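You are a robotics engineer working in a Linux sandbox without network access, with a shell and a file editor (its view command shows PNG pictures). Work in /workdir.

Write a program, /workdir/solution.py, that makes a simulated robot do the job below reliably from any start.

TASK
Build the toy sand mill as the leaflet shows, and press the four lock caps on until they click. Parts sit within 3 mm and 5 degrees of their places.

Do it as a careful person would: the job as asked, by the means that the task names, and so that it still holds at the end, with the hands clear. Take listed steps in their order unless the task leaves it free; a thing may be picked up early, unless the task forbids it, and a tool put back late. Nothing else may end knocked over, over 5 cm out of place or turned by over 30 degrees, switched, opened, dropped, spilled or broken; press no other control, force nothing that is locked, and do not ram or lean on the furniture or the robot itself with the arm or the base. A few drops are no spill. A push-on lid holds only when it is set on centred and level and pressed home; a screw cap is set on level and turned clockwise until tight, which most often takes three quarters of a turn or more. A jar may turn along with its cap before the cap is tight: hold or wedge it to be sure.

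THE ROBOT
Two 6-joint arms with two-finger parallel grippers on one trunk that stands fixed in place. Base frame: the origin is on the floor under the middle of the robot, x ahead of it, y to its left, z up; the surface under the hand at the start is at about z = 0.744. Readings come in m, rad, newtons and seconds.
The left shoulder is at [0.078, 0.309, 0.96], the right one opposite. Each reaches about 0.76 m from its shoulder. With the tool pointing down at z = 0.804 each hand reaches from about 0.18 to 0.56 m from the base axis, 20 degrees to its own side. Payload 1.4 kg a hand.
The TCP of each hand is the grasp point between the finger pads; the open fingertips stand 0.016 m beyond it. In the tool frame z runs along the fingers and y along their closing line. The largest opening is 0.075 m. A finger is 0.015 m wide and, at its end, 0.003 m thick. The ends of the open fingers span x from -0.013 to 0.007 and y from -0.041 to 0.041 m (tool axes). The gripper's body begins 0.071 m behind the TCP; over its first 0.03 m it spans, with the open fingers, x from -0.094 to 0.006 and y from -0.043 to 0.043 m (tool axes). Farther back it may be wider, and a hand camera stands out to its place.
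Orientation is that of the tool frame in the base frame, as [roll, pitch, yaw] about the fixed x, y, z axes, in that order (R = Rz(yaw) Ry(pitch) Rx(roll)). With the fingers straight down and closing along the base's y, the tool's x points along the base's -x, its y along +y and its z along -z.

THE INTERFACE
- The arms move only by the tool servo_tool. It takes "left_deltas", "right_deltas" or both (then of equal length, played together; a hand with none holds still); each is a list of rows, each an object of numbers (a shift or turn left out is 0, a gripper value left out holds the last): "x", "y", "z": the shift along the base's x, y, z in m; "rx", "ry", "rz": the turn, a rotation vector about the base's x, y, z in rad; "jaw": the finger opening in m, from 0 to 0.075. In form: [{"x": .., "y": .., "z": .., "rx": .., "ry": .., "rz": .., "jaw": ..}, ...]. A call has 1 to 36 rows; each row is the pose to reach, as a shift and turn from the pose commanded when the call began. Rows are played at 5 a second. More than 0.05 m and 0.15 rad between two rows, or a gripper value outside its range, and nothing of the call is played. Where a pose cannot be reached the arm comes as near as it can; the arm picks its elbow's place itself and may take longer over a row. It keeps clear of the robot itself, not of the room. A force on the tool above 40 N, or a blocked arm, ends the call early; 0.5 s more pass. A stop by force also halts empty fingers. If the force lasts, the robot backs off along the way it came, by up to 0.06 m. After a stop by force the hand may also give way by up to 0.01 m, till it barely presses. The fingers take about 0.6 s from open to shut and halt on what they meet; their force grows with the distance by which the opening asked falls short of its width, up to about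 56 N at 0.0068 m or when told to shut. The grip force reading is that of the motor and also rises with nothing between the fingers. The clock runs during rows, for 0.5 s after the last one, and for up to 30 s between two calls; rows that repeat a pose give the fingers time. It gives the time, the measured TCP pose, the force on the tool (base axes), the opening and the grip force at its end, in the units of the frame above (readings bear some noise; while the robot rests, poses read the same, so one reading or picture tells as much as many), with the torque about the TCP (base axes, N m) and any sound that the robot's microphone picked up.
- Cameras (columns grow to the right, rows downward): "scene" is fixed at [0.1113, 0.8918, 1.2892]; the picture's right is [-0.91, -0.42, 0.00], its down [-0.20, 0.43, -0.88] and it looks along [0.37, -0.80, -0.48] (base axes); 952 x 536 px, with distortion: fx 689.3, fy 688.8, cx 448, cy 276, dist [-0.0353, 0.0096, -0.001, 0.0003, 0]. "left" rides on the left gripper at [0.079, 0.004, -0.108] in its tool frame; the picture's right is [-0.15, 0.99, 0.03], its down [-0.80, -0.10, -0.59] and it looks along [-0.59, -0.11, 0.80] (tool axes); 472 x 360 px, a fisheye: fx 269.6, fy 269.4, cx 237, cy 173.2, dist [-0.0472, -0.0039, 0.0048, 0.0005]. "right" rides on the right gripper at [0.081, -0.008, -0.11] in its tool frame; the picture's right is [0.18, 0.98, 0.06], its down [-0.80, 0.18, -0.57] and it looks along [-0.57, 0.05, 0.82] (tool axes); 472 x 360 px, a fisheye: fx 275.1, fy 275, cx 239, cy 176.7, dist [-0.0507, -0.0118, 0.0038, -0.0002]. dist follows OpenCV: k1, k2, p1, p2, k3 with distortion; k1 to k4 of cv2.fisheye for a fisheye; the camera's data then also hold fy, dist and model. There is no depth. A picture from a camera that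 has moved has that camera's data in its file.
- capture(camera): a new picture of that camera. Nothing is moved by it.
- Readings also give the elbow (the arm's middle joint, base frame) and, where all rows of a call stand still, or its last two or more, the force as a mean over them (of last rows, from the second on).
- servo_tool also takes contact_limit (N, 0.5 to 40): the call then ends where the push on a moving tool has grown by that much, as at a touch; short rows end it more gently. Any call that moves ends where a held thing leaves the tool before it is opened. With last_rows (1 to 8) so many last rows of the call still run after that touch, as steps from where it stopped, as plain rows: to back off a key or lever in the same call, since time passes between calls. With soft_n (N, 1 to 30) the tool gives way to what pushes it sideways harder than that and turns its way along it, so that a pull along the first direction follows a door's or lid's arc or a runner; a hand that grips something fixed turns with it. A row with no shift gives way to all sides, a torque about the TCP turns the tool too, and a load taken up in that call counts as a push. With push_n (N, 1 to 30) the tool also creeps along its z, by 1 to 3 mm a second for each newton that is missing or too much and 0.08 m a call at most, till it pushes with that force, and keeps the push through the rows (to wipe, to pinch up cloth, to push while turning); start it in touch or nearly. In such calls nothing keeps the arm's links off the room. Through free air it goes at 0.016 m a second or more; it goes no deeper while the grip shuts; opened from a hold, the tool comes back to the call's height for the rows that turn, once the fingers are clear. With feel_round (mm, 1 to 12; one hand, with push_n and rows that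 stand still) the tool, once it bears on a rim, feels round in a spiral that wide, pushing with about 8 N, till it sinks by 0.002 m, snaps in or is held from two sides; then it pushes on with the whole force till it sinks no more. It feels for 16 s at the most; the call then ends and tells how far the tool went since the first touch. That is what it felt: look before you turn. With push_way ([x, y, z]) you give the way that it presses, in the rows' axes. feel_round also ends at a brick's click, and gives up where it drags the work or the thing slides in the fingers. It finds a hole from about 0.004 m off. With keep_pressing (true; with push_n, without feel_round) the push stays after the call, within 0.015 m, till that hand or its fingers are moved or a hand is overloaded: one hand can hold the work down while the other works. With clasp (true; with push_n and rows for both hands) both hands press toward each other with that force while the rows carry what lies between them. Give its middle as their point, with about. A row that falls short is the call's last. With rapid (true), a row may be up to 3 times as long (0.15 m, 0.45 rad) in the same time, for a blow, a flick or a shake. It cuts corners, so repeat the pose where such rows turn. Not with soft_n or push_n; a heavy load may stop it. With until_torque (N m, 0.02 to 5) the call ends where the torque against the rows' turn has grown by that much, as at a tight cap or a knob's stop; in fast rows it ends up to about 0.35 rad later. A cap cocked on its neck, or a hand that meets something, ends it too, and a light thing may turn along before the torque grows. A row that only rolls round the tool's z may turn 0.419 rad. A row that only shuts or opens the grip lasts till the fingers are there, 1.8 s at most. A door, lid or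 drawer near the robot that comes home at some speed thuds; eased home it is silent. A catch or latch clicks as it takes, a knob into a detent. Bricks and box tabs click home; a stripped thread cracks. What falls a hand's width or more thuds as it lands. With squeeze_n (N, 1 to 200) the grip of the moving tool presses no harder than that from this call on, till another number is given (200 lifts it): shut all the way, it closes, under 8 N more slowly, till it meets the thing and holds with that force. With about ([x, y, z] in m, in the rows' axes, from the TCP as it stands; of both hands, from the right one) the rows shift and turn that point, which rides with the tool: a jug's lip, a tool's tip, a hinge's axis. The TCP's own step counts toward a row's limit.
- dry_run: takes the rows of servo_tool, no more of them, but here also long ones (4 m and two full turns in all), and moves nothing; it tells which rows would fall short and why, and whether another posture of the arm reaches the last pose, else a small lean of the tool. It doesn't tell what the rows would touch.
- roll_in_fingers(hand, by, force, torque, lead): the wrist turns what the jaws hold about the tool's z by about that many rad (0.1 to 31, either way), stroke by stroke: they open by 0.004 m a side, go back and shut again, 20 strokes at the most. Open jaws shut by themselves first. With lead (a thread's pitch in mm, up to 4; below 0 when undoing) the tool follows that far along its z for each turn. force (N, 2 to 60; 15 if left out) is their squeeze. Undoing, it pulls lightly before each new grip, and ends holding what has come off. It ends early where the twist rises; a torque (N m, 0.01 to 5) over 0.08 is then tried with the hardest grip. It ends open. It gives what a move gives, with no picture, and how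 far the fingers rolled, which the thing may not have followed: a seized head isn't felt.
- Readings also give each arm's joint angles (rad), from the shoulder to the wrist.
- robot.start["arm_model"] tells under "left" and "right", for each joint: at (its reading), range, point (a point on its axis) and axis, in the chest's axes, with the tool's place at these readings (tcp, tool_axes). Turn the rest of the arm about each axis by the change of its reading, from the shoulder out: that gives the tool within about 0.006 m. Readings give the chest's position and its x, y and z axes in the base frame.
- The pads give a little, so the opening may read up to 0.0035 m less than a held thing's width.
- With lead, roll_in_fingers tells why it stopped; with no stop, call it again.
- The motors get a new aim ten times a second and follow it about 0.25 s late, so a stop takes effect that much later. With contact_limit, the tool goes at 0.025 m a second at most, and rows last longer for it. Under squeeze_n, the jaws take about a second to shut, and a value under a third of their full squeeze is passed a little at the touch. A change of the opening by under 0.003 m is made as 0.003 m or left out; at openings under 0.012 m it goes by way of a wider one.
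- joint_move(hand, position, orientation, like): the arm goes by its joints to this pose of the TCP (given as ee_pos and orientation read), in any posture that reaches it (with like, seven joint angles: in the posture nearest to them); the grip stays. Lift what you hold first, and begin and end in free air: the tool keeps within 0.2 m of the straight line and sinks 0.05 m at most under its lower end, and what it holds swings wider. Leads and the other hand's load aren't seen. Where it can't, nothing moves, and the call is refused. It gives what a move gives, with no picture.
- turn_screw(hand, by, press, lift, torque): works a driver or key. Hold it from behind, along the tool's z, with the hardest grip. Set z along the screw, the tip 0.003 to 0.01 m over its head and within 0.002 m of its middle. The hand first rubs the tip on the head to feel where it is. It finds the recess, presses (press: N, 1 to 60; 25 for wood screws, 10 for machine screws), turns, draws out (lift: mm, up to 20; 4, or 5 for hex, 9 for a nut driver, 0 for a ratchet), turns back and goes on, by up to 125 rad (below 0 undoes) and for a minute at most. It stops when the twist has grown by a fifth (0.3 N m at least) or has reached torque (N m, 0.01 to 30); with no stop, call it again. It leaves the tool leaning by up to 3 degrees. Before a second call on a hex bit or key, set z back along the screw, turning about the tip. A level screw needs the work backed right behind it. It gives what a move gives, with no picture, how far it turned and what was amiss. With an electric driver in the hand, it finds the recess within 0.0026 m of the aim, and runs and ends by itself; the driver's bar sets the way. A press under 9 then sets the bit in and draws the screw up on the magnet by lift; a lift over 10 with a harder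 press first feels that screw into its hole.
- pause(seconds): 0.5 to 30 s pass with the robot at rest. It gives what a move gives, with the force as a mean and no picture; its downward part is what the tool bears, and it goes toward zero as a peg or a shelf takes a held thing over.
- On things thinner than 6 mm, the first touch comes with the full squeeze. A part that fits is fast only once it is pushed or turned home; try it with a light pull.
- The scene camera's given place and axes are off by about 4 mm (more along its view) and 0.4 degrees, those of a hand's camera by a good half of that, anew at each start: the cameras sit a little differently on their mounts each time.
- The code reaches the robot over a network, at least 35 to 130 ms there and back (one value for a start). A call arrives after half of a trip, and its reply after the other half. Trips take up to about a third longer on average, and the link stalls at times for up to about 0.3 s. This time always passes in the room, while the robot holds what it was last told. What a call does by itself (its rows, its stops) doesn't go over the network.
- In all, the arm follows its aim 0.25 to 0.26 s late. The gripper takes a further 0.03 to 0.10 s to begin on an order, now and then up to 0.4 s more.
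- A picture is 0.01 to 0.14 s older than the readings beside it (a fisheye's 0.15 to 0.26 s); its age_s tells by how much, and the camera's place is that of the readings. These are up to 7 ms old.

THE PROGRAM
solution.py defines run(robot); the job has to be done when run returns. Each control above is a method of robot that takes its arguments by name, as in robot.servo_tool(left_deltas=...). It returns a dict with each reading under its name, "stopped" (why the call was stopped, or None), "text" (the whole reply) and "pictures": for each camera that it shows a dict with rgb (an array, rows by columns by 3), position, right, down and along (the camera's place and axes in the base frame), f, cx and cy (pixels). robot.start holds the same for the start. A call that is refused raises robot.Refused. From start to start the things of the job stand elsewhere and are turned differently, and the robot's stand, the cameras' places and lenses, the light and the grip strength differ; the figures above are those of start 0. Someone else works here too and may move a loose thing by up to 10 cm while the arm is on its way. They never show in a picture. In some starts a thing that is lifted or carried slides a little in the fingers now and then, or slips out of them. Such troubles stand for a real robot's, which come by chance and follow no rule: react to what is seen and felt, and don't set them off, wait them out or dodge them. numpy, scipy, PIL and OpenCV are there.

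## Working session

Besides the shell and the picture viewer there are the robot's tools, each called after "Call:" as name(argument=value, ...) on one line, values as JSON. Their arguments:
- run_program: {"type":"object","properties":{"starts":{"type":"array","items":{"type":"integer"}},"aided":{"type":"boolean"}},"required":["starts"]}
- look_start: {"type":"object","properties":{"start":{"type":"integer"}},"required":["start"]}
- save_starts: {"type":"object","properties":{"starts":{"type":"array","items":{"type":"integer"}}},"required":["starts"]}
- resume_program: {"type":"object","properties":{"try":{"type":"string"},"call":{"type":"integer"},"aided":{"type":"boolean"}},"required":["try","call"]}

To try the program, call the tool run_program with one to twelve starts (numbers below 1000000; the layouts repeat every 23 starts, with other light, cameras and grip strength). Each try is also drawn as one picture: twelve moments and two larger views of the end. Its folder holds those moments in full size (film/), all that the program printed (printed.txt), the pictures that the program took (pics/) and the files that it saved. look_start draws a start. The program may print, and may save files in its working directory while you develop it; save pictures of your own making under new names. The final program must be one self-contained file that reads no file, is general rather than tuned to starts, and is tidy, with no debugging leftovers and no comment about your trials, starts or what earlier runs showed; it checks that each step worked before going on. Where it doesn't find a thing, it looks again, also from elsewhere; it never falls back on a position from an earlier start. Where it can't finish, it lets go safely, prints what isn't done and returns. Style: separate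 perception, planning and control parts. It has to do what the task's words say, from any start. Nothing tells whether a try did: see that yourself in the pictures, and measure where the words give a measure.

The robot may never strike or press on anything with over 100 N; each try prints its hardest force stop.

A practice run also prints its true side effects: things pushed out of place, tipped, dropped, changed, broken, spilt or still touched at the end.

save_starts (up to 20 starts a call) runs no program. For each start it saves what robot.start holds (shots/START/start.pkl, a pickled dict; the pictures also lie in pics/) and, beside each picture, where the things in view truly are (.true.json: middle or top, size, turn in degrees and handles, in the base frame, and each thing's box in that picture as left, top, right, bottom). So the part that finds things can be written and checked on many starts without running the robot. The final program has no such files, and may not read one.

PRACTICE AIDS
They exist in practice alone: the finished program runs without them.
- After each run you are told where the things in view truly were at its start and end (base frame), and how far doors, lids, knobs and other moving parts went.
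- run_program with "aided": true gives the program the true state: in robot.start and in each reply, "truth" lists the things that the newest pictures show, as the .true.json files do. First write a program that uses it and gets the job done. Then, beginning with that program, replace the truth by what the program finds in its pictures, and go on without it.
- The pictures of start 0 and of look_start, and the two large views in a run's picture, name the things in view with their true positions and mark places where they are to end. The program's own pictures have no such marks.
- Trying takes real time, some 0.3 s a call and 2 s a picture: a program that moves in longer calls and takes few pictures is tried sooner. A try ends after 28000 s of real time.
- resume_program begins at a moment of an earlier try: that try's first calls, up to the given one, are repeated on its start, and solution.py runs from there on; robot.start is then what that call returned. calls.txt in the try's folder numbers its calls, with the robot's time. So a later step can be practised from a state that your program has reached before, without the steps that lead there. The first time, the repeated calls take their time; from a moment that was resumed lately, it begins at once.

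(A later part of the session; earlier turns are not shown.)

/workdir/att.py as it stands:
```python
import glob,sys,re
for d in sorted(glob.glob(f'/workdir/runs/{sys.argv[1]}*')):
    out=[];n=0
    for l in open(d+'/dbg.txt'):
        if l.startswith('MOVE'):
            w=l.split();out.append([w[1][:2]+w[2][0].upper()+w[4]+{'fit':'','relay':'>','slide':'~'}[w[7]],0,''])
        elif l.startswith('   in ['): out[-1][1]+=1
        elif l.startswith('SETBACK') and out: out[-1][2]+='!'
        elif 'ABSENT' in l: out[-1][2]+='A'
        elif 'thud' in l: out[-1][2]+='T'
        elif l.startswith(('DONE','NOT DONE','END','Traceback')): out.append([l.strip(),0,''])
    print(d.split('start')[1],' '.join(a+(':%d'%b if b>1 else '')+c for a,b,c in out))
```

Call:
run_program(starts=[143,144,145,146,147,148,149,150,151,152,153,154])

```text
start 143: the program ran to its end; ended at 869 s after 460 calls; force stops 0; side effects: none; picture: runs/023_start143/film.png
truly, at the start (base frame, m): mill base middle [0.541, 0.117, 0.744], turned 89.0 degrees; short side frame middle [0.661, 0.148, 0.767], turned -107.0 degrees; short side frame middle [0.432, 0.454, 0.767], turned -158.0 degrees; big paddle wheel middle [0.341, -0.261, 0.766], turned -145.0 degrees; tall side frame middle [0.549, 0.328, 0.781], turned -113.0 degrees; tall side frame middle [0.593, 0.322, 0.781], turned -103.0 degrees; small paddle wheel middle [0.453, -0.292, 0.757], turned 50.0 degrees; top deck middle [0.343, 0.009, 0.742], turned -2.0 degrees; sand hopper middle [0.347, 0.349, 0.759], turned 25.0 degrees; hopper sieve middle [0.49, -0.137, 0.743], turned 171.0 degrees; lock cap middle [0.354, -0.183, 0.739], turned -3.0 degrees; lock cap middle [0.669, -0.158, 0.739], turned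 148.0 degrees; lock cap middle [0.377, -0.098, 0.739], turned 43.0 degrees; lock cap middle [0.605, -0.166, 0.739], turned 77.0 degrees
truly, at the end (base frame, m): mill base middle [0.51, 0.127, 0.744], turned 109.0 degrees; short side frame middle [0.544, 0.138, 0.778], turned -71.0 degrees; short side frame middle [0.477, 0.115, 0.778], turned 109.0 degrees; big paddle wheel middle [0.51, 0.126, 0.785], turned 109.0 degrees; tall side frame middle [0.477, 0.115, 0.85], turned -71.0 degrees; tall side frame middle [0.544, 0.139, 0.85], turned 109.0 degrees; small paddle wheel middle [0.512, 0.127, 0.853], turned -71.0 degrees; top deck middle [0.51, 0.127, 0.896], turned 109.0 degrees; sand hopper middle [0.51, 0.127, 0.92], turned 44.0 degrees; hopper sieve middle [0.51, 0.128, 0.952], turned 167.0 degrees; lock cap middle [0.557, 0.101, 0.9], turned 102.0 degrees; lock cap middle [0.49, 0.078, 0.9], turned 154.0 degrees; lock cap middle [0.464, 0.152, 0.9], turned 76.0 degrees; lock cap middle [0.531, 0.176, 0.9], turned 171.0 degrees
Setback: the lock cap isn't where it was
The sand mill is built, and all four caps clicked.

start 144: the program ran to its end; ended at 713 s after 387 calls; force stops 0; side effects: none; picture: runs/023_start144/film.png
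truly, at the start (base frame, m): mill base middle [0.379, 0.051, 0.762], turned -69.0 degrees; short side frame middle [0.526, 0.27, 0.784], turned 114.0 degrees; short side frame middle [0.441, 0.329, 0.784], turned -109.0 degrees; big paddle wheel middle [0.23, 0.439, 0.784], turned 34.0 degrees; tall side frame middle [0.567, 0.418, 0.799], turned 38.0 degrees; tall side frame middle [0.38, 0.272, 0.799], turned 106.0 degrees; small paddle wheel middle [0.246, 0.329, 0.775], turned 99.0 degrees; top deck middle [0.556, 0.006, 0.76], turned 17.0 degrees; sand hopper middle [0.334, -0.116, 0.777], turned 128.0 degrees; hopper sieve middle [0.361, -0.355, 0.761], turned 140.0 degrees; lock cap middle [0.421, -0.087, 0.758], turned -34.0 degrees; lock cap middle [0.405, -0.159, 0.758], turned -109.0 degrees; lock cap middle [0.246, -0.083, 0.758], turned 165.0 degrees; lock cap middle [0.265, 0.014, 0.758], turned 178.0 degrees; leaflet middle [0.731, 0.15, 0.882], turned -85.0 degrees
truly, at the end (base frame, m): mill base middle [0.379, 0.051, 0.762], turned -69.0 degrees; short side frame middle [0.346, 0.038, 0.796], turned 111.0 degrees; short side frame middle [0.411, 0.064, 0.796], turned 111.0 degrees; big paddle wheel middle [0.379, 0.05, 0.803], turned -68.0 degrees; tall side frame middle [0.346, 0.038, 0.867], turned -68.0 degrees; tall side frame middle [0.411, 0.064, 0.867], turned 111.0 degrees; small paddle wheel middle [0.38, 0.052, 0.87], turned -68.0 degrees; top deck middle [0.379, 0.051, 0.912], turned 112.0 degrees; sand hopper middle [0.38, 0.051, 0.936], turned 155.0 degrees; hopper sieve middle [0.38, 0.051, 0.968], turned 125.0 degrees; lock cap middle [0.426, 0.028, 0.916], turned -36.0 degrees; lock cap middle [0.332, 0.074, 0.916], turned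 -25.0 degrees; lock cap middle [0.361, 0.001, 0.916], turned -178.0 degrees; lock cap middle [0.397, 0.1, 0.916], turned 169.0 degrees
The sand mill is built, and all four caps clicked.

start 145: the program ran to its end; ended at 787 s after 503 calls; force stops 0; side effects: none; picture: runs/023_start145/film.png
truly, at the start (base frame, m): mill base middle [0.444, 0.314, 0.759], turned 161.0 degrees; short side frame middle [0.273, 0.261, 0.78], turned 122.0 degrees; short side frame middle [0.292, 0.773, 0.78], turned 163.0 degrees; big paddle wheel middle [0.411, 0.675, 0.78], turned -86.0 degrees; tall side frame middle [0.427, 0.547, 0.794], turned -88.0 degrees; tall side frame middle [0.536, 0.519, 0.794], turned -84.0 degrees; small paddle wheel middle [0.293, 0.499, 0.771], turned -139.0 degrees; top deck middle [0.579, 0.14, 0.757], turned -123.0 degrees; sand hopper middle [0.504, -0.026, 0.773], turned 154.0 degrees; hopper sieve middle [0.357, -0.174, 0.758], turned 83.0 degrees; lock cap middle [0.296, 0.158, 0.754], turned -130.0 degrees; lock cap middle [0.426, -0.054, 0.754], turned -96.0 degrees; lock cap middle [0.616, 0.015, 0.754], turned -8.0 degrees; lock cap middle [0.313, 0.058, 0.754], turned 99.0 degrees
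truly, at the end (base frame, m): mill base middle [0.444, 0.314, 0.759], turned 161.0 degrees; short side frame middle [0.433, 0.282, 0.791], turned 161.0 degrees; short side frame middle [0.455, 0.345, 0.791], turned 161.0 degrees; big paddle wheel middle [0.445, 0.314, 0.797], turned 161.0 degrees; tall side frame middle [0.433, 0.282, 0.859], turned 160.0 degrees; tall side frame middle [0.455, 0.345, 0.859], turned 161.0 degrees; small paddle wheel middle [0.444, 0.315, 0.862], turned 161.0 degrees; top deck middle [0.443, 0.314, 0.902], turned -19.0 degrees; sand hopper middle [0.443, 0.314, 0.924], turned -150.0 degrees; hopper sieve middle [0.444, 0.314, 0.955], turned 139.0 degrees; lock cap middle [0.42, 0.357, 0.906], turned -60.0 degrees; lock cap middle [0.49, 0.333, 0.906], turned -68.0 degrees; lock cap middle [0.398, 0.295, 0.906], turned -3.0 degrees; lock cap middle [0.468, 0.27, 0.906], turned 154.0 degrees
Setback: the top deck doesn't go in
Setback: the top deck doesn't go in
The sand mill is built, and all four caps clicked.

start 146: the program ran to its end; ended at 849 s after 468 calls; force stops 0; side effects: none; picture: runs/023_start146/film.png
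truly, at the start (base frame, m): mill base middle [0.428, 0.09, 0.754], turned -2.0 degrees; short side frame middle [0.636, 0.181, 0.777], turned 100.0 degrees; short side frame middle [0.375, 0.262, 0.777], turned -66.0 degrees; big paddle wheel middle [0.745, -0.225, 0.776], turned 143.0 degrees; tall side frame middle [0.455, 0.246, 0.791], turned -86.0 degrees; tall side frame middle [0.317, 0.291, 0.791], turned 83.0 degrees; small paddle wheel middle [0.649, 0.004, 0.767], turned 94.0 degrees; top deck middle [0.542, -0.085, 0.752], turned 4.0 degrees; sand hopper middle [0.541, 0.401, 0.769], turned 125.0 degrees; hopper sieve middle [0.697, -0.37, 0.753], turned 78.0 degrees; lock cap middle [0.456, -0.331, 0.75], turned 24.0 degrees; lock cap middle [0.409, -0.231, 0.75], turned -149.0 degrees; lock cap middle [0.398, -0.055, 0.75], turned -36.0 degrees; lock cap middle [0.4, -0.288, 0.75], turned -147.0 degrees
truly, at the end (base frame, m): mill base middle [0.428, 0.091, 0.754], turned -3.0 degrees; short side frame middle [0.426, 0.056, 0.788], turned 177.0 degrees; short side frame middle [0.429, 0.126, 0.788], turned -2.0 degrees; big paddle wheel middle [0.428, 0.09, 0.795], turned 177.0 degrees; tall side frame middle [0.428, 0.126, 0.86], turned -2.0 degrees; tall side frame middle [0.425, 0.056, 0.86], turned -3.0 degrees; small paddle wheel middle [0.427, 0.091, 0.862], turned 178.0 degrees; top deck middle [0.427, 0.091, 0.904], turned -3.0 degrees; sand hopper middle [0.427, 0.091, 0.928], turned 87.0 degrees; hopper sieve middle [0.427, 0.091, 0.96], turned 122.0 degrees; lock cap middle [0.467, 0.124, 0.908], turned -96.0 degrees; lock cap middle [0.389, 0.128, 0.908], turned -27.0 degrees; lock cap middle [0.386, 0.058, 0.908], turned -104.0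 degrees
Setback: the small paddle wheel has moved
The sand mill is built, and all four caps clicked.

start 147: the program ran to its end; ended at 707 s after 394 calls; force stops 0; side effects: none; picture: runs/023_start147/film.png
truly, at the start (base frame, m): mill base middle [0.503, 0.052, 0.753], turned 11.0 degrees; short side frame middle [0.649, 0.346, 0.775], turned 77.0 degrees; short side frame middle [0.316, 0.229, 0.775], turned -105.0 degrees; big paddle wheel middle [0.363, -0.165, 0.774], turned 160.0 degrees; tall side frame middle [0.473, 0.321, 0.789], turned -89.0 degrees; tall side frame middle [0.6, 0.386, 0.789], turned 62.0 degrees; small paddle wheel middle [0.548, 0.579, 0.766], turned -178.0 degrees; top deck middle [0.57, -0.244, 0.751], turned -114.0 degrees; sand hopper middle [0.362, 0.531, 0.767], turned 175.0 degrees; hopper sieve middle [0.659, -0.032, 0.752], turned 72.0 degrees; lock cap middle [0.322, -0.264, 0.749], turned 164.0 degrees; lock cap middle [0.483, -0.135, 0.749], turned 13.0 degrees; lock cap middle [0.3, -0.026, 0.749], turned 9.0 degrees; lock cap middle [0.569, -0.158, 0.749], turned 37.0 degrees
truly, at the end (base frame, m): mill base middle [0.504, 0.052, 0.753], turned 11.0 degrees; short side frame middle [0.511, 0.019, 0.786], turned 11.0 degrees; short side frame middle [0.497, 0.086, 0.786], turned -169.0 degrees; big paddle wheel middle [0.504, 0.052, 0.792], turned -169.0 degrees; tall side frame middle [0.497, 0.086, 0.855], turned -169.0 degrees; tall side frame middle [0.51, 0.019, 0.855], turned 11.0 degrees; small paddle wheel middle [0.503, 0.053, 0.858], turned -169.0 degrees; top deck middle [0.503, 0.052, 0.899], turned -169.0 degrees; sand hopper middle [0.503, 0.052, 0.922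], turned 65.0 degrees; hopper sieve middle [0.503, 0.052, 0.953], turned 86.0 degrees; lock cap middle [0.46, 0.079, 0.902], turned -86.0 degrees; lock cap middle [0.547, 0.026, 0.902], turned 34.0 degrees; lock cap middle [0.534, 0.093, 0.902], turned 71.0 degrees; lock cap middle [0.473, 0.011, 0.902], turned 37.0 degrees
Setback: the sand hopper has moved
The sand mill is built, and all four caps clicked.

start 148: the program ran to its end; ended at 864 s after 488 calls; force stops 0; side effects: none; picture: runs/023_start148/film.png
truly, at the start (base frame, m): mill base middle [0.504, 0.019, 0.753], turned -18.0 degrees; short side frame middle [0.5, 0.254, 0.776], turned 91.0 degrees; short side frame middle [0.645, 0.191, 0.776], turned 76.0 degrees; big paddle wheel middle [0.372, 0.337, 0.775], turned 141.0 degrees; tall side frame middle [0.576, 0.432, 0.79], turned 74.0 degrees; tall side frame middle [0.591, 0.272, 0.79], turned -72.0 degrees; small paddle wheel middle [0.433, -0.342, 0.766], turned 67.0 degrees; top deck middle [0.573, -0.141, 0.751], turned -94.0 degrees; sand hopper middle [0.366, -0.27, 0.768], turned -1.0 degrees; hopper sieve middle [0.341, 0.002, 0.752], turned -56.0 degrees; lock cap middle [0.253, -0.341, 0.749], turned 94.0 degrees; lock cap middle [0.529, -0.307, 0.749], turned 13.0 degrees; lock cap middle [0.4, 0.188, 0.749], turned -124.0 degrees; lock cap middle [0.341, -0.155, 0.749], turned 119.0 degrees
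truly, at the end (base frame, m): mill base middle [0.505, 0.019, 0.753], turned -18.0 degrees; short side frame middle [0.494, -0.014, 0.787], turned 162.0 degrees; short side frame middle [0.516, 0.052, 0.787], turned -18.0 degrees; big paddle wheel middle [0.506, 0.019, 0.794], turned 162.0 degrees; tall side frame middle [0.494, -0.014, 0.858], turned -18.0 degrees; tall side frame middle [0.516, 0.052, 0.858], turned -18.0 degrees; small paddle wheel middle [0.506, 0.02, 0.861], turned -18.0 degrees; top deck middle [0.506, 0.019, 0.903], turned -18.0 degrees; sand hopper middle [0.506, 0.02, 0.926], turned -29.0 degrees; hopper sieve middle [0.506, 0.02, 0.958], turned -42.0 degrees; lock cap middle [0.457, -0.002, 0.906], turned -131.0 degrees; lock cap middle [0.531, -0.026, 0.906], turned 22.0 degrees; lock cap middle [0.479, 0.064, 0.906], turned -130.0 degrees; lock cap middle [0.553, 0.04, 0.906], turned 149.0 degrees
The sand mill is built, and all four caps clicked.

start 149: the program ran to its end; ended at 733 s after 438 calls; force stops 0; side effects: none; picture: runs/023_start149/film.png
truly, at the start (base frame, m): mill base middle [0.573, -0.35, 0.747], turned 10.0 degrees; short side frame middle [0.703, -0.172, 0.769], turned 57.0 degrees; short side frame middle [0.816, -0.24, 0.769], turned -115.0 degrees; big paddle wheel middle [0.743, -0.038, 0.769], turned -169.0 degrees; tall side frame middle [0.482, -0.071, 0.784], turned -1.0 degrees; tall side frame middle [0.657, -0.144, 0.784], turned 53.0 degrees; small paddle wheel middle [0.407, -0.724, 0.76], turned 29.0 degrees; top deck middle [0.465, -0.519, 0.745], turned 108.0 degrees; sand hopper middle [0.35, -0.355, 0.762], turned -115.0 degrees; hopper sieve middle [0.297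, -0.49, 0.746], turned -14.0 degrees; lock cap middle [0.469, -0.174, 0.743], turned 92.0 degrees; lock cap middle [0.374, -0.633, 0.743], turned 107.0 degrees; lock cap middle [0.326, -0.201, 0.743], turned 1.0 degrees; lock cap middle [0.416, -0.303, 0.743], turned -138.0 degrees
truly, at the end (base frame, m): mill base middle [0.571, -0.35, 0.747], turned 10.0 degrees; short side frame middle [0.566, -0.316, 0.781], turned 10.0 degrees; short side frame middle [0.577, -0.384, 0.781], turned -170.0 degrees; big paddle wheel middle [0.571, -0.349, 0.787], turned -171.0 degrees; tall side frame middle [0.566, -0.316, 0.851], turned 9.0 degrees; tall side frame middle [0.577, -0.384, 0.851], turned 9.0 degrees; small paddle wheel middle [0.572, -0.35, 0.854], turned 9.0 degrees; top deck middle [0.571, -0.35, 0.895], turned -171.0 degrees; sand hopper middle [0.57, -0.35, 0.919], turned -169.0 degrees; hopper sieve middle [0.57, -0.349, 0.95], turned -45.0 degrees; lock cap middle [0.604, -0.309, 0.899], turned 80.0 degrees; lock cap middle [0.615, -0.378, 0.899], turned 138.0 degrees; lock cap middle [0.528, -0.322, 0.899], turned 65.0 degrees
Setback: the big paddle wheel has shifted in the fingers
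The sand mill is built, and all four caps clicked.

start 150: the program ran to its end; ended at 898 s after 512 calls; force stops 0; side effects: none; picture: runs/023_start150/film.png
truly, at the start (base frame, m): mill base middle [0.381, 0.071, 0.752], turned -166.0 degrees; short side frame middle [0.597, 0.304, 0.775], turned -84.0 degrees; short side frame middle [0.441, 0.301, 0.775], turned 90.0 degrees; big paddle wheel middle [0.603, -0.207, 0.774], turned 140.0 degrees; tall side frame middle [0.54, 0.222, 0.79], turned -169.0 degrees; tall side frame middle [0.543, 0.386, 0.79], turned 108.0 degrees; small paddle wheel middle [0.3, -0.165, 0.765], turned 34.0 degrees; top deck middle [0.429, -0.097, 0.75], turned -178.0 degrees; sand hopper middle [0.351, 0.354, 0.767], turned -125.0 degrees; hopper sieve middle [0.395, -0.276, 0.751], turned -85.0 degrees; lock cap middle [0.445, -0.219, 0.748], turned 146.0 degrees; lock cap middle [0.241, -0.241, 0.748], turned -35.0 degrees; lock cap middle [0.303, -0.245, 0.748], turned 133.0 degrees; lock cap middle [0.55, 0.013, 0.748], turned 34.0 degrees
truly, at the end (base frame, m): mill base middle [0.383, 0.071, 0.752], turned -166.0 degrees; short side frame middle [0.392, 0.037, 0.787], turned -166.0 degrees; short side frame middle [0.375, 0.106, 0.787], turned 15.0 degrees; big paddle wheel middle [0.384, 0.07, 0.793], turned -165.0 degrees; tall side frame middle [0.374, 0.106, 0.859], turned -165.0 degrees; tall side frame middle [0.393, 0.037, 0.859], turned -165.0 degrees; small paddle wheel middle [0.383, 0.072, 0.862], turned 14.0 degrees; top deck middle [0.384, 0.072, 0.905], turned -165.0 degrees; sand hopper middle [0.385, 0.071, 0.928], turned 165.0 degrees; hopper sieve middle [0.384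, 0.071, 0.961], turned 22.0 degrees; lock cap middle [0.354, 0.027, 0.908], turned 166.0 degrees; lock cap middle [0.413, 0.116, 0.908], turned 63.0 degrees; lock cap middle [0.336, 0.095, 0.908], turned 95.0 degrees; lock cap middle [0.431, 0.047, 0.908], turned 23.0 degrees
Setback: the big paddle wheel isn't where it was
Setback: the tall side frame or its seat has shifted
The sand mill is built, and all four caps clicked.

start 151: the program ran to its end; ended at 733 s after 467 calls; force stops 0; side effects: none; picture: runs/023_start151/film.png
truly, at the start (base frame, m): mill base middle [0.497, 0.311, 0.761], turned -174.0 degrees; short side frame middle [0.336, 0.638, 0.783], turned 11.0 degrees; short side frame middle [0.347, 0.741, 0.783], turned 144.0 degrees; big paddle wheel middle [0.513, -0.019, 0.782], turned 112.0 degrees; tall side frame middle [0.46, 0.465, 0.797], turned -103.0 degrees; tall side frame middle [0.564, 0.501, 0.797], turned -91.0 degrees; small paddle wheel middle [0.313, 0.161, 0.773], turned -15.0 degrees; top deck middle [0.502, 0.143, 0.759], turned 2.0 degrees; sand hopper middle [0.309, 0.353, 0.775], turned -163.0 degrees; hopper sieve middle [0.315, -0.033, 0.76], turned -140.0 degrees; lock cap middle [0.264, -0.156, 0.756], turned 153.0 degrees; lock cap middle [0.34, 0.261, 0.756], turned 12.0 degrees; lock cap middle [0.265, 0.085, 0.756], turned -75.0 degrees; lock cap middle [0.213, 0.102, 0.756], turned -137.0 degrees
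truly, at the end (base frame, m): mill base middle [0.499, 0.311, 0.761], turned -174.0 degrees; short side frame middle [0.495, 0.345, 0.794], turned 6.0 degrees; short side frame middle [0.502, 0.277, 0.794], turned 6.0 degrees; big paddle wheel middle [0.499, 0.311, 0.8], turned -174.0 degrees; tall side frame middle [0.495, 0.345, 0.863], turned -174.0 degrees; tall side frame middle [0.502, 0.277, 0.863], turned -174.0 degrees; small paddle wheel middle [0.498, 0.311, 0.866], turned 7.0 degrees; top deck middle [0.499, 0.311, 0.907], turned 7.0 degrees; sand hopper middle [0.499, 0.311, 0.93], turned -94.0 degrees; hopper sieve middle [0.499, 0.311, 0.962], turned -92.0 degrees; lock cap middle [0.532, 0.349, 0.911], turned -131.0 degrees; lock cap middle [0.465, 0.273, 0.911], turned 50.0 degrees; lock cap middle [0.54, 0.281, 0.911], turned 31.0 degrees; lock cap middle [0.457, 0.341, 0.911], turned 19.0 degrees
Setback: the left arm falls short
The sand mill is built, and all four caps clicked.

start 152: the program ran to its end; ended at 694 s after 403 calls; force stops 0; side effects: none; picture: runs/023_start152/film.png
truly, at the start (base frame, m): mill base middle [0.545, 0.19, 0.758], turned -71.0 degrees; short side frame middle [0.656, 0.414, 0.781], turned -74.0 degrees; short side frame middle [0.536, 0.415, 0.781], turned -111.0 degrees; big paddle wheel middle [0.408, 0.533, 0.781], turned -150.0 degrees; tall side frame middle [0.663, 0.249, 0.796], turned 129.0 degrees; tall side frame middle [0.551, 0.58, 0.796], turned 135.0 degrees; small paddle wheel middle [0.386, 0.287, 0.772], turned 56.0 degrees; top deck middle [0.668, 0.049, 0.756], turned -71.0 degrees; sand hopper middle [0.663, -0.16, 0.773], turned -165.0 degrees; hopper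 sieve middle [0.555, -0.241, 0.757], turned -37.0 degrees; lock cap middle [0.344, 0.161, 0.754], turned 14.0 degrees; lock cap middle [0.494, 0.045, 0.754], turned 125.0 degrees; lock cap middle [0.44, 0.135, 0.754], turned 78.0 degrees; lock cap middle [0.408, -0.02, 0.754], turned -135.0 degrees
truly, at the end (base frame, m): mill base middle [0.541, 0.189, 0.758], turned -70.0 degrees; short side frame middle [0.575, 0.201, 0.793], turned -70.0 degrees; short side frame middle [0.508, 0.177, 0.793], turned 110.0 degrees; big paddle wheel middle [0.542, 0.189, 0.8], turned 110.0 degrees; tall side frame middle [0.575, 0.201, 0.866], turned 110.0 degrees; tall side frame middle [0.508, 0.177, 0.866], turned 110.0 degrees; small paddle wheel middle [0.542, 0.189, 0.869], turned -70.0 degrees; top deck middle [0.541, 0.189, 0.912], turned -70.0 degrees; sand hopper middle [0.542, 0.189, 0.936], turned -92.0 degrees; hopper sieve middle [0.541, 0.19, 0.969], turned 6.0 degrees; lock cap middle [0.589, 0.164, 0.916], turned -15.0 degrees; lock cap middle [0.494, 0.214, 0.916], turned 141.0 degrees; lock cap middle [0.521, 0.139, 0.916], turned 107.0 degrees; lock cap middle [0.562, 0.239, 0.916], turned -73.0 degrees
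The sand mill is built, and all four caps clicked.

start 153: the program ran to its end; ended at 798 s after 452 calls; force stops 0; side effects: none; picture: runs/023_start153/film.png
truly, at the start (base frame, m): mill base middle [0.488, 0.048, 0.746], turned 157.0 degrees; short side frame middle [0.709, 0.362, 0.768], turned -28.0 degrees; short side frame middle [0.626, 0.188, 0.768], turned -98.0 degrees; big paddle wheel middle [0.549, 0.356, 0.768], turned 54.0 degrees; tall side frame middle [0.492, 0.249, 0.783], turned -95.0 degrees; tall side frame middle [0.755, 0.263, 0.783], turned 150.0 degrees; small paddle wheel middle [0.369, -0.197, 0.759], turned -108.0 degrees; top deck middle [0.559, -0.164, 0.745], turned 122.0 degrees; sand hopper middle [0.723, -0.388, 0.761], turned -144.0 degrees; hopper sieve middle [0.488, -0.367, 0.745], turned 38.0 degrees; lock cap middle [0.693, -0.3, 0.742], turned 155.0 degrees; lock cap middle [0.461, 0.173, 0.742], turned -131.0 degrees; lock cap middle [0.68, 0.072, 0.742], turned 60.0 degrees; lock cap middle [0.397, -0.034, 0.742], turned 118.0 degrees
truly, at the end (base frame, m): mill base middle [0.491, 0.048, 0.746], turned 157.0 degrees; short side frame middle [0.504, 0.08, 0.78], turned -23.0 degrees; short side frame middle [0.477, 0.017, 0.78], turned 157.0 degrees; big paddle wheel middle [0.491, 0.048, 0.786], turned -23.0 degrees; tall side frame middle [0.477, 0.017, 0.849], turned -23.0 degrees; tall side frame middle [0.504, 0.08, 0.849], turned 157.0 degrees; small paddle wheel middle [0.491, 0.049, 0.851], turned -23.0 degrees; top deck middle [0.49, 0.049, 0.892], turned 157.0 degrees; sand hopper middle [0.49, 0.049, 0.915], turned -107.0 degrees; hopper sieve middle [0.49,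 0.049, 0.947], turned 85.0 degrees; lock cap middle [0.539, 0.065, 0.896], turned -150.0 degrees; lock cap middle [0.469, 0.094, 0.896], turned -153.0 degrees; lock cap middle [0.442, 0.032, 0.896], turned 132.0 degrees
The sand mill is built, and all four caps clicked.

start 154: the program ran to its end; ended at 975 s after 544 calls; force stops 0; side effects: none; picture: runs/023_start154/film.png
truly, at the start (base frame, m): mill base middle [0.59, -0.016, 0.743], turned -114.0 degrees; short side frame middle [0.439, 0.279, 0.764], turned 5.0 degrees; short side frame middle [0.473, 0.179, 0.764], turned 105.0 degrees; big paddle wheel middle [0.421, -0.126, 0.764], turned 122.0 degrees; tall side frame middle [0.558, 0.363, 0.778], turned 5.0 degrees; tall side frame middle [0.536, 0.202, 0.778], turned -75.0 degrees; small paddle wheel middle [0.443, 0.387, 0.755], turned 113.0 degrees; top deck middle [0.786, -0.198, 0.741], turned 108.0 degrees; sand hopper middle [0.627, -0.297, 0.757], turned 162.0 degrees; hopper sieve middle [0.381, -0.312, 0.742], turned 173.0 degrees; lock cap middle [0.47, -0.193, 0.739], turned -55.0 degrees; lock cap middle [0.622, -0.181, 0.739], turned 30.0 degrees; lock cap middle [0.447, -0.265, 0.739], turned 43.0 degrees; lock cap middle [0.563, -0.337, 0.739], turned -135.0 degrees
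truly, at the end (base frame, m): mill base middle [0.561, -0.027, 0.743], turned -130.0 degrees; short side frame middle [0.587, -0.049, 0.775], turned 50.0 degrees; short side frame middle [0.535, -0.006, 0.775], turned 50.0 degrees; big paddle wheel middle [0.561, -0.027, 0.782], turned -129.0 degrees; tall side frame middle [0.587, -0.048, 0.844], turned -130.0 degrees; tall side frame middle [0.535, -0.006, 0.844], turned -130.0 degrees; small paddle wheel middle [0.562, -0.028, 0.846], turned -129.0 degrees; top deck middle [0.561, -0.026, 0.887], turned 51.0 degrees; sand hopper middle [0.561, -0.026, 0.909], turned -170.0 degrees; hopper sieve middle [0.561, -0.026, 0.94], turned -85.0 degrees; lock cap middle [0.559, 0.023, 0.89], turned -13.0 degrees; lock cap middle [0.611, -0.02, 0.89], turned 34.0 degrees; lock cap middle [0.511, -0.034, 0.89], turned 76.0 degrees; lock cap middle [0.563, -0.077, 0.89], turned -94.0 degrees
The sand mill is built, and all four caps clicked.
```

```bash
cd /workdir; python3 att.py 023; ls runs/023_start146 runs/023_start146/film; ls runs/023_start146/pics | tail -10
```

```text
143 baL20~ shL20 shL38 biR20> biL20 taL20 taL20 smR30> smL20 deL20 caL20 caL30! caL30 caR30> caL20 caR38 hoL20 siL38 DONE [] [] END wall 1072 cpu 85
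144 shL20 shL10 biL10 taL20 taL20 smL20 deL30 caL20 caL20 caR20A caR20 hoL20 siR30 DONE [] [] END wall 938 cpu 60
145 shL10 shL30 biL20 taL20 taL20 smL10 deL20:6! deL21> deL20:6! deL22> deL20 caL20 caL30 caL10 caL38 hoL20 siL30:2 DONE [] [] END wall 1172 cpu 57
146 shL20 shL30> shL20 biR50> biL10 taL20 taL20 smR45> smL20! smL30 deR30 caL20 caR30:2 caR20 caL38 hoL20 siR38 DONE [] [] END wall 1053 cpu 54
147 shL20 shL30 biL30 taL20 taL20:2 smL30 deR38 caL30 caL38 caR30 caR30 hoL30! hoL29 siR45 DONE [] [] END wall 958 cpu 51
148 shL20 shL38> shL20 biL20 taL20 taL20 smR20> smL20 deR30 caR30:5 caL20 caL38 caR20 hoR38 siL30 DONE [] [] END wall 1168 cpu 58
149 taR38> shR38 shR72> shR30 biR64>! biR63 taR20 taR20 smR30> smR20 deR30 caR30 caR38 caR20 caR20 hoR30 siR30 DONE [] [] END wall 995 cpu 51
150 shL20 shL20 biR30! biR20 taL20! taL20:3 taL20 smR20 deR20 caL30 caR20 caR30 caR20 hoL20 siR30 DONE [] [] END wall 1247 cpu 65
151 shL20 shL20 biL30 taL20 taL20 smL10 deL20 caL20 caL20 caL10 caL10! caL-0 hoL20:2 siL20 DONE [] [] END wall 1278 cpu 48
152 shL20 shL38 biL20 taL30 taL30 smL20 deL45 caL20 caL30 caL30 caL20 hoR38> hoL30 siR20> siL30 DONE [] [] END wall 903 cpu 50
153 shL30 shL38 biL20 taL20 taL50> taL20 smL38> smL20 deR30 caL20 caL20 caR45 caL50 hoR50 siR38 DONE [] [] END wall 1084 cpu 56
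154 baR30~ deR0~ shL30:2 shL20> shR38 biR30 taL30 taL20> taR30 smL20> smR30 deR55> deR38 caR38 caR30:2 caR45 caR30:2 hoR38 siR38 DONE [] [] END wall 1376 cpu 121
runs/023_start146:
calls.txt
ck
dbg.txt
film
film.png
log.pkl
o
pics
printed.txt
solution.py

runs/023_start146/film:
00_0s.png
01_159s.png
02_283s.png
03_435s.png
04_516s.png
05_602s.png
06_637s.png
07_697s.png
08_735s.png
09_791s.png
10_804s.png
11_849s.png
485_scene.json
485_scene.png
489_left.json
489_left.png
490_scene.json
490_scene.png
494_right.json
494_right.png
495_scene.json
495_scene.png
```

View /workdir/runs/023_start146/film.png

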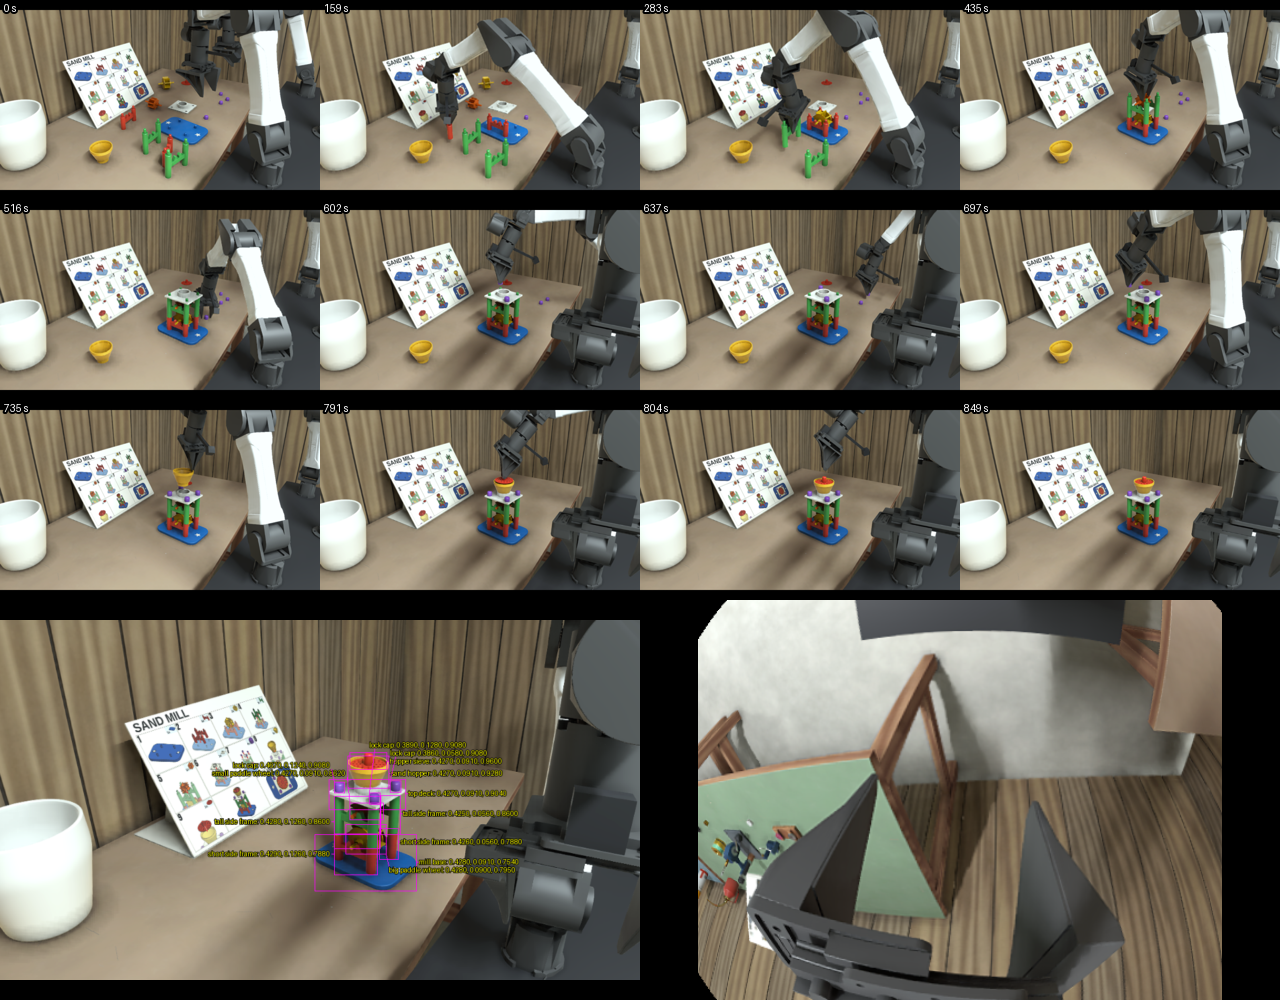

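```bash
cd /workdir && cat > endpics.py <<'EOF'
import sys,glob,cv2,numpy as np
rows=[]
for a in sys.argv[1:]:
    d=glob.glob('runs/'+a)[0]
    fs=sorted([f for f in glob.glob(d+'/pics/*.png') if 'scene' not in f],key=lambda f:int(f.split('/')[-1].split('_')[0]))[-2:]
    ims=[cv2.imread(f) for f in fs]
    for im,f in zip(ims,fs): cv2.putText(im,f[5:],(30,20),0,.45,(0,255,255),1)
    while len(ims)<2: ims.append(np.zeros((360,472,3),np.uint8))
    rows.append(np.vstack(ims))
cv2.imwrite('v/ends.jpg',np.hstack(rows))
EOF
python3 endpics.py 023_start146 023_start149 023_start153
```

```text
(no output)
```

View /workdir/v/ends.jpg

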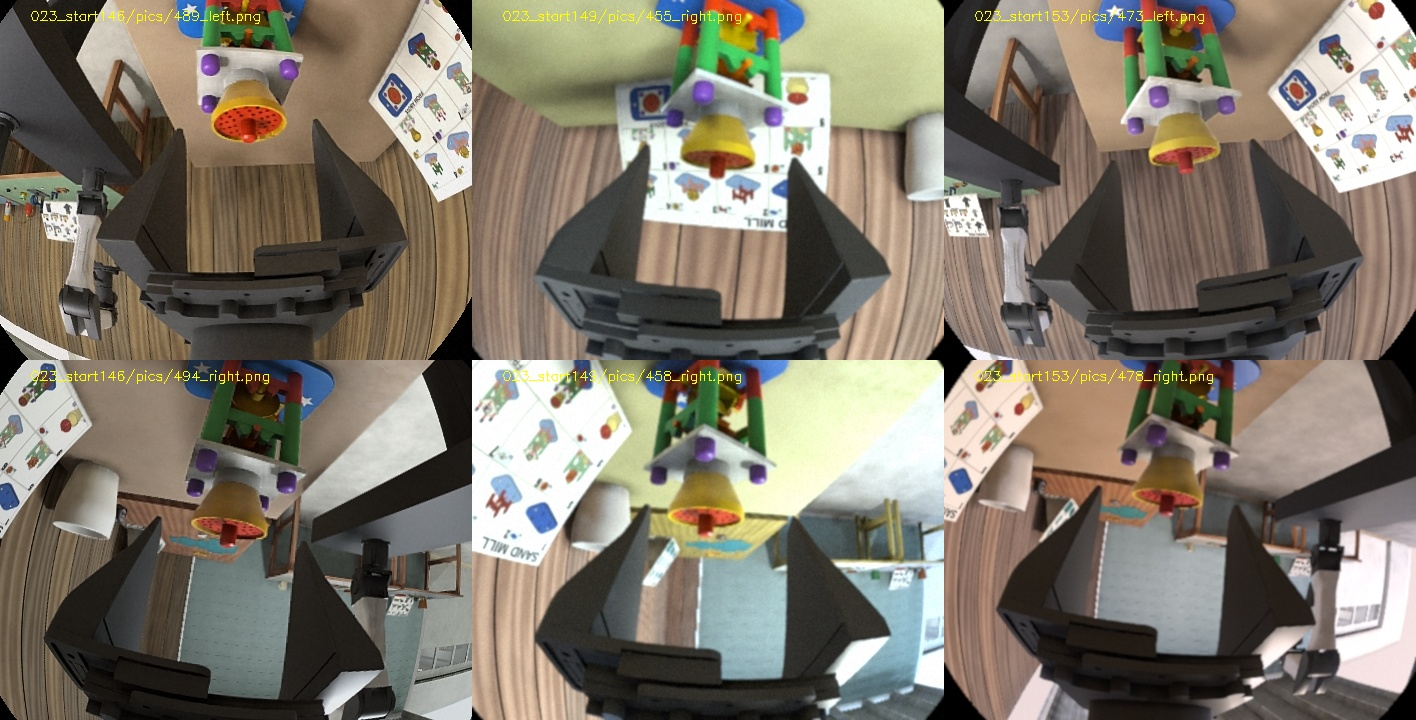

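```bash
cd /workdir && awk '/^MOVE deck/{f=1} /^MOVE cap/{f=0} f' runs/023_start145/dbg.txt | cut -c1-200 | head -230
```

```text
MOVE deck left tilt 20 width 46 fit cost 0.4 [578.5 145.1 749.3] -> [444.4 318.  893.5] call 168 wall 394 cpu 25
      pic 74 left deck 216/0.99
      pic 75 left deck 197/0.94
   seen [ 1.  -0.4  0.2 -6.1 -5.9 -0.4]
   gap 45.8 of 45.8
      pic 76 left deck 188/0.90
      pic 77 scene deck 62/0.95
   in hand [ 0.3 -0.1 -0.3  3.4 -1.1  0.9] gap 45.8
      pic 78 left deck 188/0.70 base 41/1.00 tall 129/0.95 tall 0/0.00
      pic 79 scene deck 50/0.73 base 63/0.98 tall 67/0.90 tall 32/1.00
     settle [-0.5  1.   0.5 -1.4 -4.7  9. ]
     settle [-0.7  0.7  0.1 -2.8 -3.7 11. ]
     settle [-0.5  0.4  0.1 -3.3 -5.  13.2]
      pic 80 left deck 188/0.82 base 44/0.99 tall 135/0.93 tall 0/0.00
      pic 81 scene deck 49/0.69 base 62/1.00 tall 66/0.92 tall 18/1.00
   seen [-1.2  0.2 -0.  -3.1 -3.7 16.9]
     settle [-0.1  0.6 -0.1 -2.3 -5.7  7.1]
      pic 82 left deck 188/0.86 base 45/0.98 tall 133/0.98 tall 0/0.00
      pic 83 scene deck 49/0.76 base 62/1.00 tall 66/0.93 tall 18/1.00
   seen [-0.   0.3 -0.1 -2.5 -7.1  9.2]
   in [ -0.1  -0.7 -14.7  -6.8  13.1   5. ] [ 3.1 -0.8 12.3]
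   push 4 [ -0.1  -0.4 -15.1  -6.9  13.3   6.6] [ 2.2 -0.8  4.7]
      pic 84 left deck 188/0.88 base 40/1.00 tall 139/0.97 tall 3/0.66
      pic 85 scene deck 49/0.69 base 62/1.00 tall 67/0.90 tall 31/0.90
     settle [  0.2  -0.6  -0.8   1.5   6.8 -17.1]
     settle [  0.4  -0.7  -0.6   1.2   5.6 -16. ]
     settle [  0.3  -0.3  -0.7   2.6   6.9 -17. ]
      pic 86 left deck 188/0.90 base 42/1.00 tall 135/0.95 tall 0/0.00
      pic 87 scene deck 54/0.85 base 62/1.00 tall 66/0.89 tall 19/0.95
   seen [  0.4  -0.6  -0.6   1.5   5.7 -21.7]
   in [  0.2  -2.9 -14.1 -10.9  19.7   3.2] [ 1.1 -0.7 11.1]
   push 4 [  0.4  -3.8 -15.1 -14.2  20.8   3.7] [ 1.  -1.1  6.1]
      pic 88 left deck 188/0.84 base 38/1.00 tall 146/0.97 tall 6/0.67
      pic 89 scene deck 49/0.71 base 62/1.00 tall 67/0.91 tall 31/0.90
      pic 90 left deck 188/0.90 base 43/1.00 tall 137/0.92 tall 0/0.00
      pic 91 scene deck 54/0.81 base 62/1.00 tall 66/0.89 tall 19/0.95
   seen [-0.4  0.  -0.5 -1.3 -1.4 -7.2]
   in [ -0.4  -0.6 -15.5  -5.   24.1   7.1] [ 1.9 -0.6 10.4]
   push 4 [ -0.4  -0.3 -16.1  -4.6  24.9   9. ] [1.6 0.1 6.4]
      pic 92 left deck 187/0.83 base 37/1.00 tall 141/0.96 tall 5/0.80
      pic 93 scene deck 50/0.65 base 62/1.00 tall 67/0.88 tall 32/0.95
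      pic 94 left deck 187/0.91 base 45/1.00 tall 132/0.92 tall 0/0.00
      pic 95 scene deck 54/0.77 base 62/1.00 tall 66/0.89 tall 19/0.95
   seen [ -0.1  -0.5  -0.3   2.5  -1.  -12.1]
   in [ -0.8  -1.7 -15.4  -2.6  16.4   4.2] [ 3.1 -0.4 11.7]
   push 4 [ -1.   -1.4 -15.8  -2.6  16.9   8.4] [0.5 0.6 5.4]
      pic 96 left deck 187/0.87 base 39/1.00 tall 141/0.99 tall 5/0.61
      pic 97 scene deck 49/0.71 base 62/1.00 tall 67/0.91 tall 32/0.91
      pic 98 left deck 187/0.91 base 42/1.00 tall 139/0.96 tall 0/0.00
      pic 99 scene deck 49/0.77 base 62/1.00 tall 66/0.92 tall 19/0.92
   seen [ 0.5 -0.5 -0.6  1.1 -1.6 -9.1]
   in [  0.1  -1.4 -15.6  -3.   18.9   5.2] [ 3.  -0.5 11.5]
   push 4 [  0.1  -1.4 -16.1  -1.5  19.9   5.3] [2.  0.2 5.2]
      pic 100 left deck 187/0.86 base 38/1.00 tall 142/0.98 tall 5/0.80
      pic 101 scene deck 49/0.73 base 62/1.00 tall 68/0.93 tall 32/0.94
      pic 102 left deck 187/0.91 base 44/0.98 tall 138/0.98 tall 0/0.00
      pic 103 scene deck 49/0.70 base 62/1.00 tall 66/0.94 tall 20/0.90
   seen [ 0.3 -0.2 -1.6  1.1 -0.6 -4. ]
   in [ -0.5  -3.6 -15.2 -14.2  22.4  -5.2] [ 2.6 -0.3 10.4]
   push 4 [ -0.8  -3.9 -15.8 -16.2  23.2  -3.9] [ 0.  -0.5  6. ]
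SETBACK the top deck doesn't go in
MOVE deck left tilt 21 width 47 relay cost 2.3 [443.5 320.8 966. ] -> [440.  550.  749.7] call 235 wall 560 cpu 29
      pic 104 left deck 224/0.96
MOVE deck left tilt 20 width 46 fit cost 0.1 [438.5 550.6 749.7] -> [444.5 317.6 893.1] call 240 wall 570 cpu 30
      pic 105 left deck 219/1.00
      pic 106 left deck 231/0.91
   seen [ 0.3  1.5 -1.5 -2.4 -3.4  4.7]
     settle [ 0.2  0.3 -0.2 -8.7 -4.6  4. ]
   gap 44.3 of 45.7
      pic 107 left deck 231/0.92
      pic 108 scene deck 21/0.79
   in hand [ 0.   0.2 -1.5  0.4  0.5  0.5] gap 44.3
      pic 109 left deck 232/0.80 base 48/0.98 tall 65/0.89 tall 35/0.94
      pic 110 scene deck 51/0.83 base 62/1.00 tall 67/0.88 tall 33/0.89
     settle [ 0.6  0.2 -0.3 -0.4 -1.   4.7]
      pic 111 left deck 230/0.81 base 53/0.98 tall 67/1.00 tall 30/0.96
      pic 112 scene deck 52/0.82 base 62/1.00 tall 66/0.89 tall 19/0.91
   seen [ 0.1  0.3 -0.2 -1.1 -0.4  5.9]
   in [ -1.   -2.6 -14.  -14.3  25.6  10.2] [-0.7  0.9 10.4]
   push 4 [ -0.7  -3.7 -14.5 -18.4  26.1  11.7] [ 1.  -0.3  3.8]
      pic 113 left deck 230/0.80 base 48/0.98 tall 68/0.94 tall 36/0.90
      pic 114 scene deck 52/0.88 base 62/1.00 tall 68/0.93 tall 29/0.88
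      pic 115 left deck 230/0.82 base 54/1.00 tall 67/0.93 tall 32/0.99
      pic 116 scene deck 51/0.85 base 62/1.00 tall 68/0.94 tall 19/0.95
   seen [-0.6  0.4 -1.4  2.4  1.3  6.2]
   in [ -2.5  -6.7 -13.2 -34.7  26.4  19.2] [ 1.8 -0.1  8.4]
      pic 117 left deck 230/0.80 base 47/0.98 tall 92/0.89 tall 38/0.97
      pic 118 scene deck 52/0.87 base 62/1.00 tall 68/0.91 tall 28/0.94
     settle [-1.2  0.3 -1.6 -1.5 -2.   1. ]
     settle [ -0.8   0.2   2.   -3.2 -12.    7.1]
     settle [ -0.6   0.1   1.2  -4.  -11.    5.9]
      pic 119 left deck 230/0.83 base 54/0.98 tall 69/0.93 tall 29/0.99
      pic 120 scene deck 52/0.80 base 62/1.00 tall 67/0.91 tall 18/0.89
   seen [ -0.    0.9   1.7  -2.4 -14.4  -1.7]
   in [ -2.4  -6.1 -11.9 -38.5   7.   18.5] [ 2.4 -0.1  9.5]
      pic 121 left deck 230/0.80 base 48/1.00 tall 96/0.87 tall 37/0.93
      pic 122 scene deck 52/0.89 base 62/1.00 tall 68/0.94 tall 27/0.96
     settle [ 0.1 -0.4  1.1 -0.8 -4.1 -3.1]
      pic 123 left deck 230/0.84 base 54/1.00 tall 65/0.95 tall 31/1.00
      pic 124 scene deck 51/0.81 base 62/1.00 tall 67/0.91 tall 18/0.92
   seen [ 0.2 -0.2  0.8  0.6 -2.9  0.3]
   in [ -2.8  -8.5 -12.8 -39.7  28.7   0.8] [1.7 0.1 8.6]
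      pic 125 left deck 230/0.78 base 46/0.98 tall 90/0.89 tall 38/0.95
      pic 126 scene deck 52/0.87 base 62/1.00 tall 68/0.90 tall 27/0.98
      pic 127 left deck 230/0.82 base 54/1.00 tall 66/0.91 tall 33/1.00
      pic 128 scene deck 51/0.82 base 62/1.00 tall 67/0.88 tall 19/0.95
   seen [-0.4 -0.2 -1.8 -1.7  0.   6.9]
   in [ -2.9  -0.2 -14.5  -2.   34.9   2.4] [ 2.1  0.3 10.8]
   push 4 [ -3.   -0.2 -15.1  -3.4  35.7   3.9] [1.  0.2 6.2]
      pic 129 left deck 228/0.79 base 46/0.96 tall 66/0.87 tall 42/0.83
      pic 130 scene deck 51/0.77 base 62/1.00 tall 69/0.88 tall 30/0.85
      pic 131 left deck 227/0.83 base 52/1.00 tall 70/0.92 tall 28/1.00
      pic 132 scene deck 52/0.80 base 62/1.00 tall 68/0.85 tall 18/0.93
   seen [ 1.3  0.1  0.6  1.6 -8.2  2.6]
     settle [ 0.5 -0.1  0.9  1.3 -5.6  1.5]
      pic 133 left deck 227/0.83 base 51/1.00 tall 71/0.97 tall 31/0.98
      pic 134 scene deck 51/0.85 base 62/1.00 tall 68/0.88 tall 18/0.94
   seen [-0.1 -0.1  0.4  1.5 -3.5  2.3]
   in [ -3.4  -0.1 -14.8   2.4  31.8   3.6] [ 1.9  0.9 10. ]
   push 4 [ -3.3  -0.4 -15.3   1.6  32.7   1.8] [0.5 0.4 6.5]
SETBACK the top deck doesn't go in
MOVE deck left tilt 22 width 45 relay cost 2.3 [446.  317.1 962.7] -> [440.  550.  750.2] call 304 wall 730 cpu 34
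      pic 135 left deck 221/0.98
MOVE deck left tilt 20 width 46 fit cost 0.1 [442.5 552.3 750.2] -> [445.2 316.7 894. ] call 309 wall 741 cpu 35
      pic 136 left deck 220/1.00
      pic 137 left deck 205/0.95
   seen [ 0.4  1.3 -2.1 -1.9  1.2  2.2]
     settle [ 0.   0.1 -0.5 -7.2  1.2  1.5]
   gap 45.8 of 45.6
      pic 138 left deck 193/0.88
      pic 139 scene deck 23/0.76
   in hand [ 0.   0.1 -0.8 -2.3 -2.4  1.2] gap 45.8
      pic 140 left deck 195/0.80 base 14/0.99 tall 53/0.93 tall 49/0.98
      pic 141 scene deck 52/0.71 base 62/1.00 tall 68/0.90 tall 33/1.00
     settle [-0.4 -1.  -1.3 -3.3  0.5 -4.4]
     settle [-0.2 -1.1 -0.7 -2.2 -0.7 -3.6]
     settle [-0.4 -0.3 -1.2  3.1  1.1 -3.6]
      pic 142 left deck 195/0.79 base 17/0.97 tall 50/0.92 tall 48/0.88
      pic 143 scene deck 51/0.80 base 62/1.00 tall 67/0.90 tall 14/0.83
   seen [ -0.8  -0.3  -1.3   1.4   3.  -12.6]
   in [  0.1  -0.3  -0.7   0.1   6.4 -11.7] [-0.2  0.4  2.2]
   push 4 [  0.1  -0.3  -1.2   0.1   7.  -11.8] [-0.4  0.7 -0.6]
      pic 144 left deck 188/0.98 base 11/1.00 tall 56/1.00 tall 45/0.93
      pic 145 scene deck 40/0.95 base 62/1.00 tall 69/0.91 tall 11/0.82
   RESULT [   -0.8    -0.4     0.3     9.3    -8.3 -3126.8] [0.7 0.5 0.8]
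```

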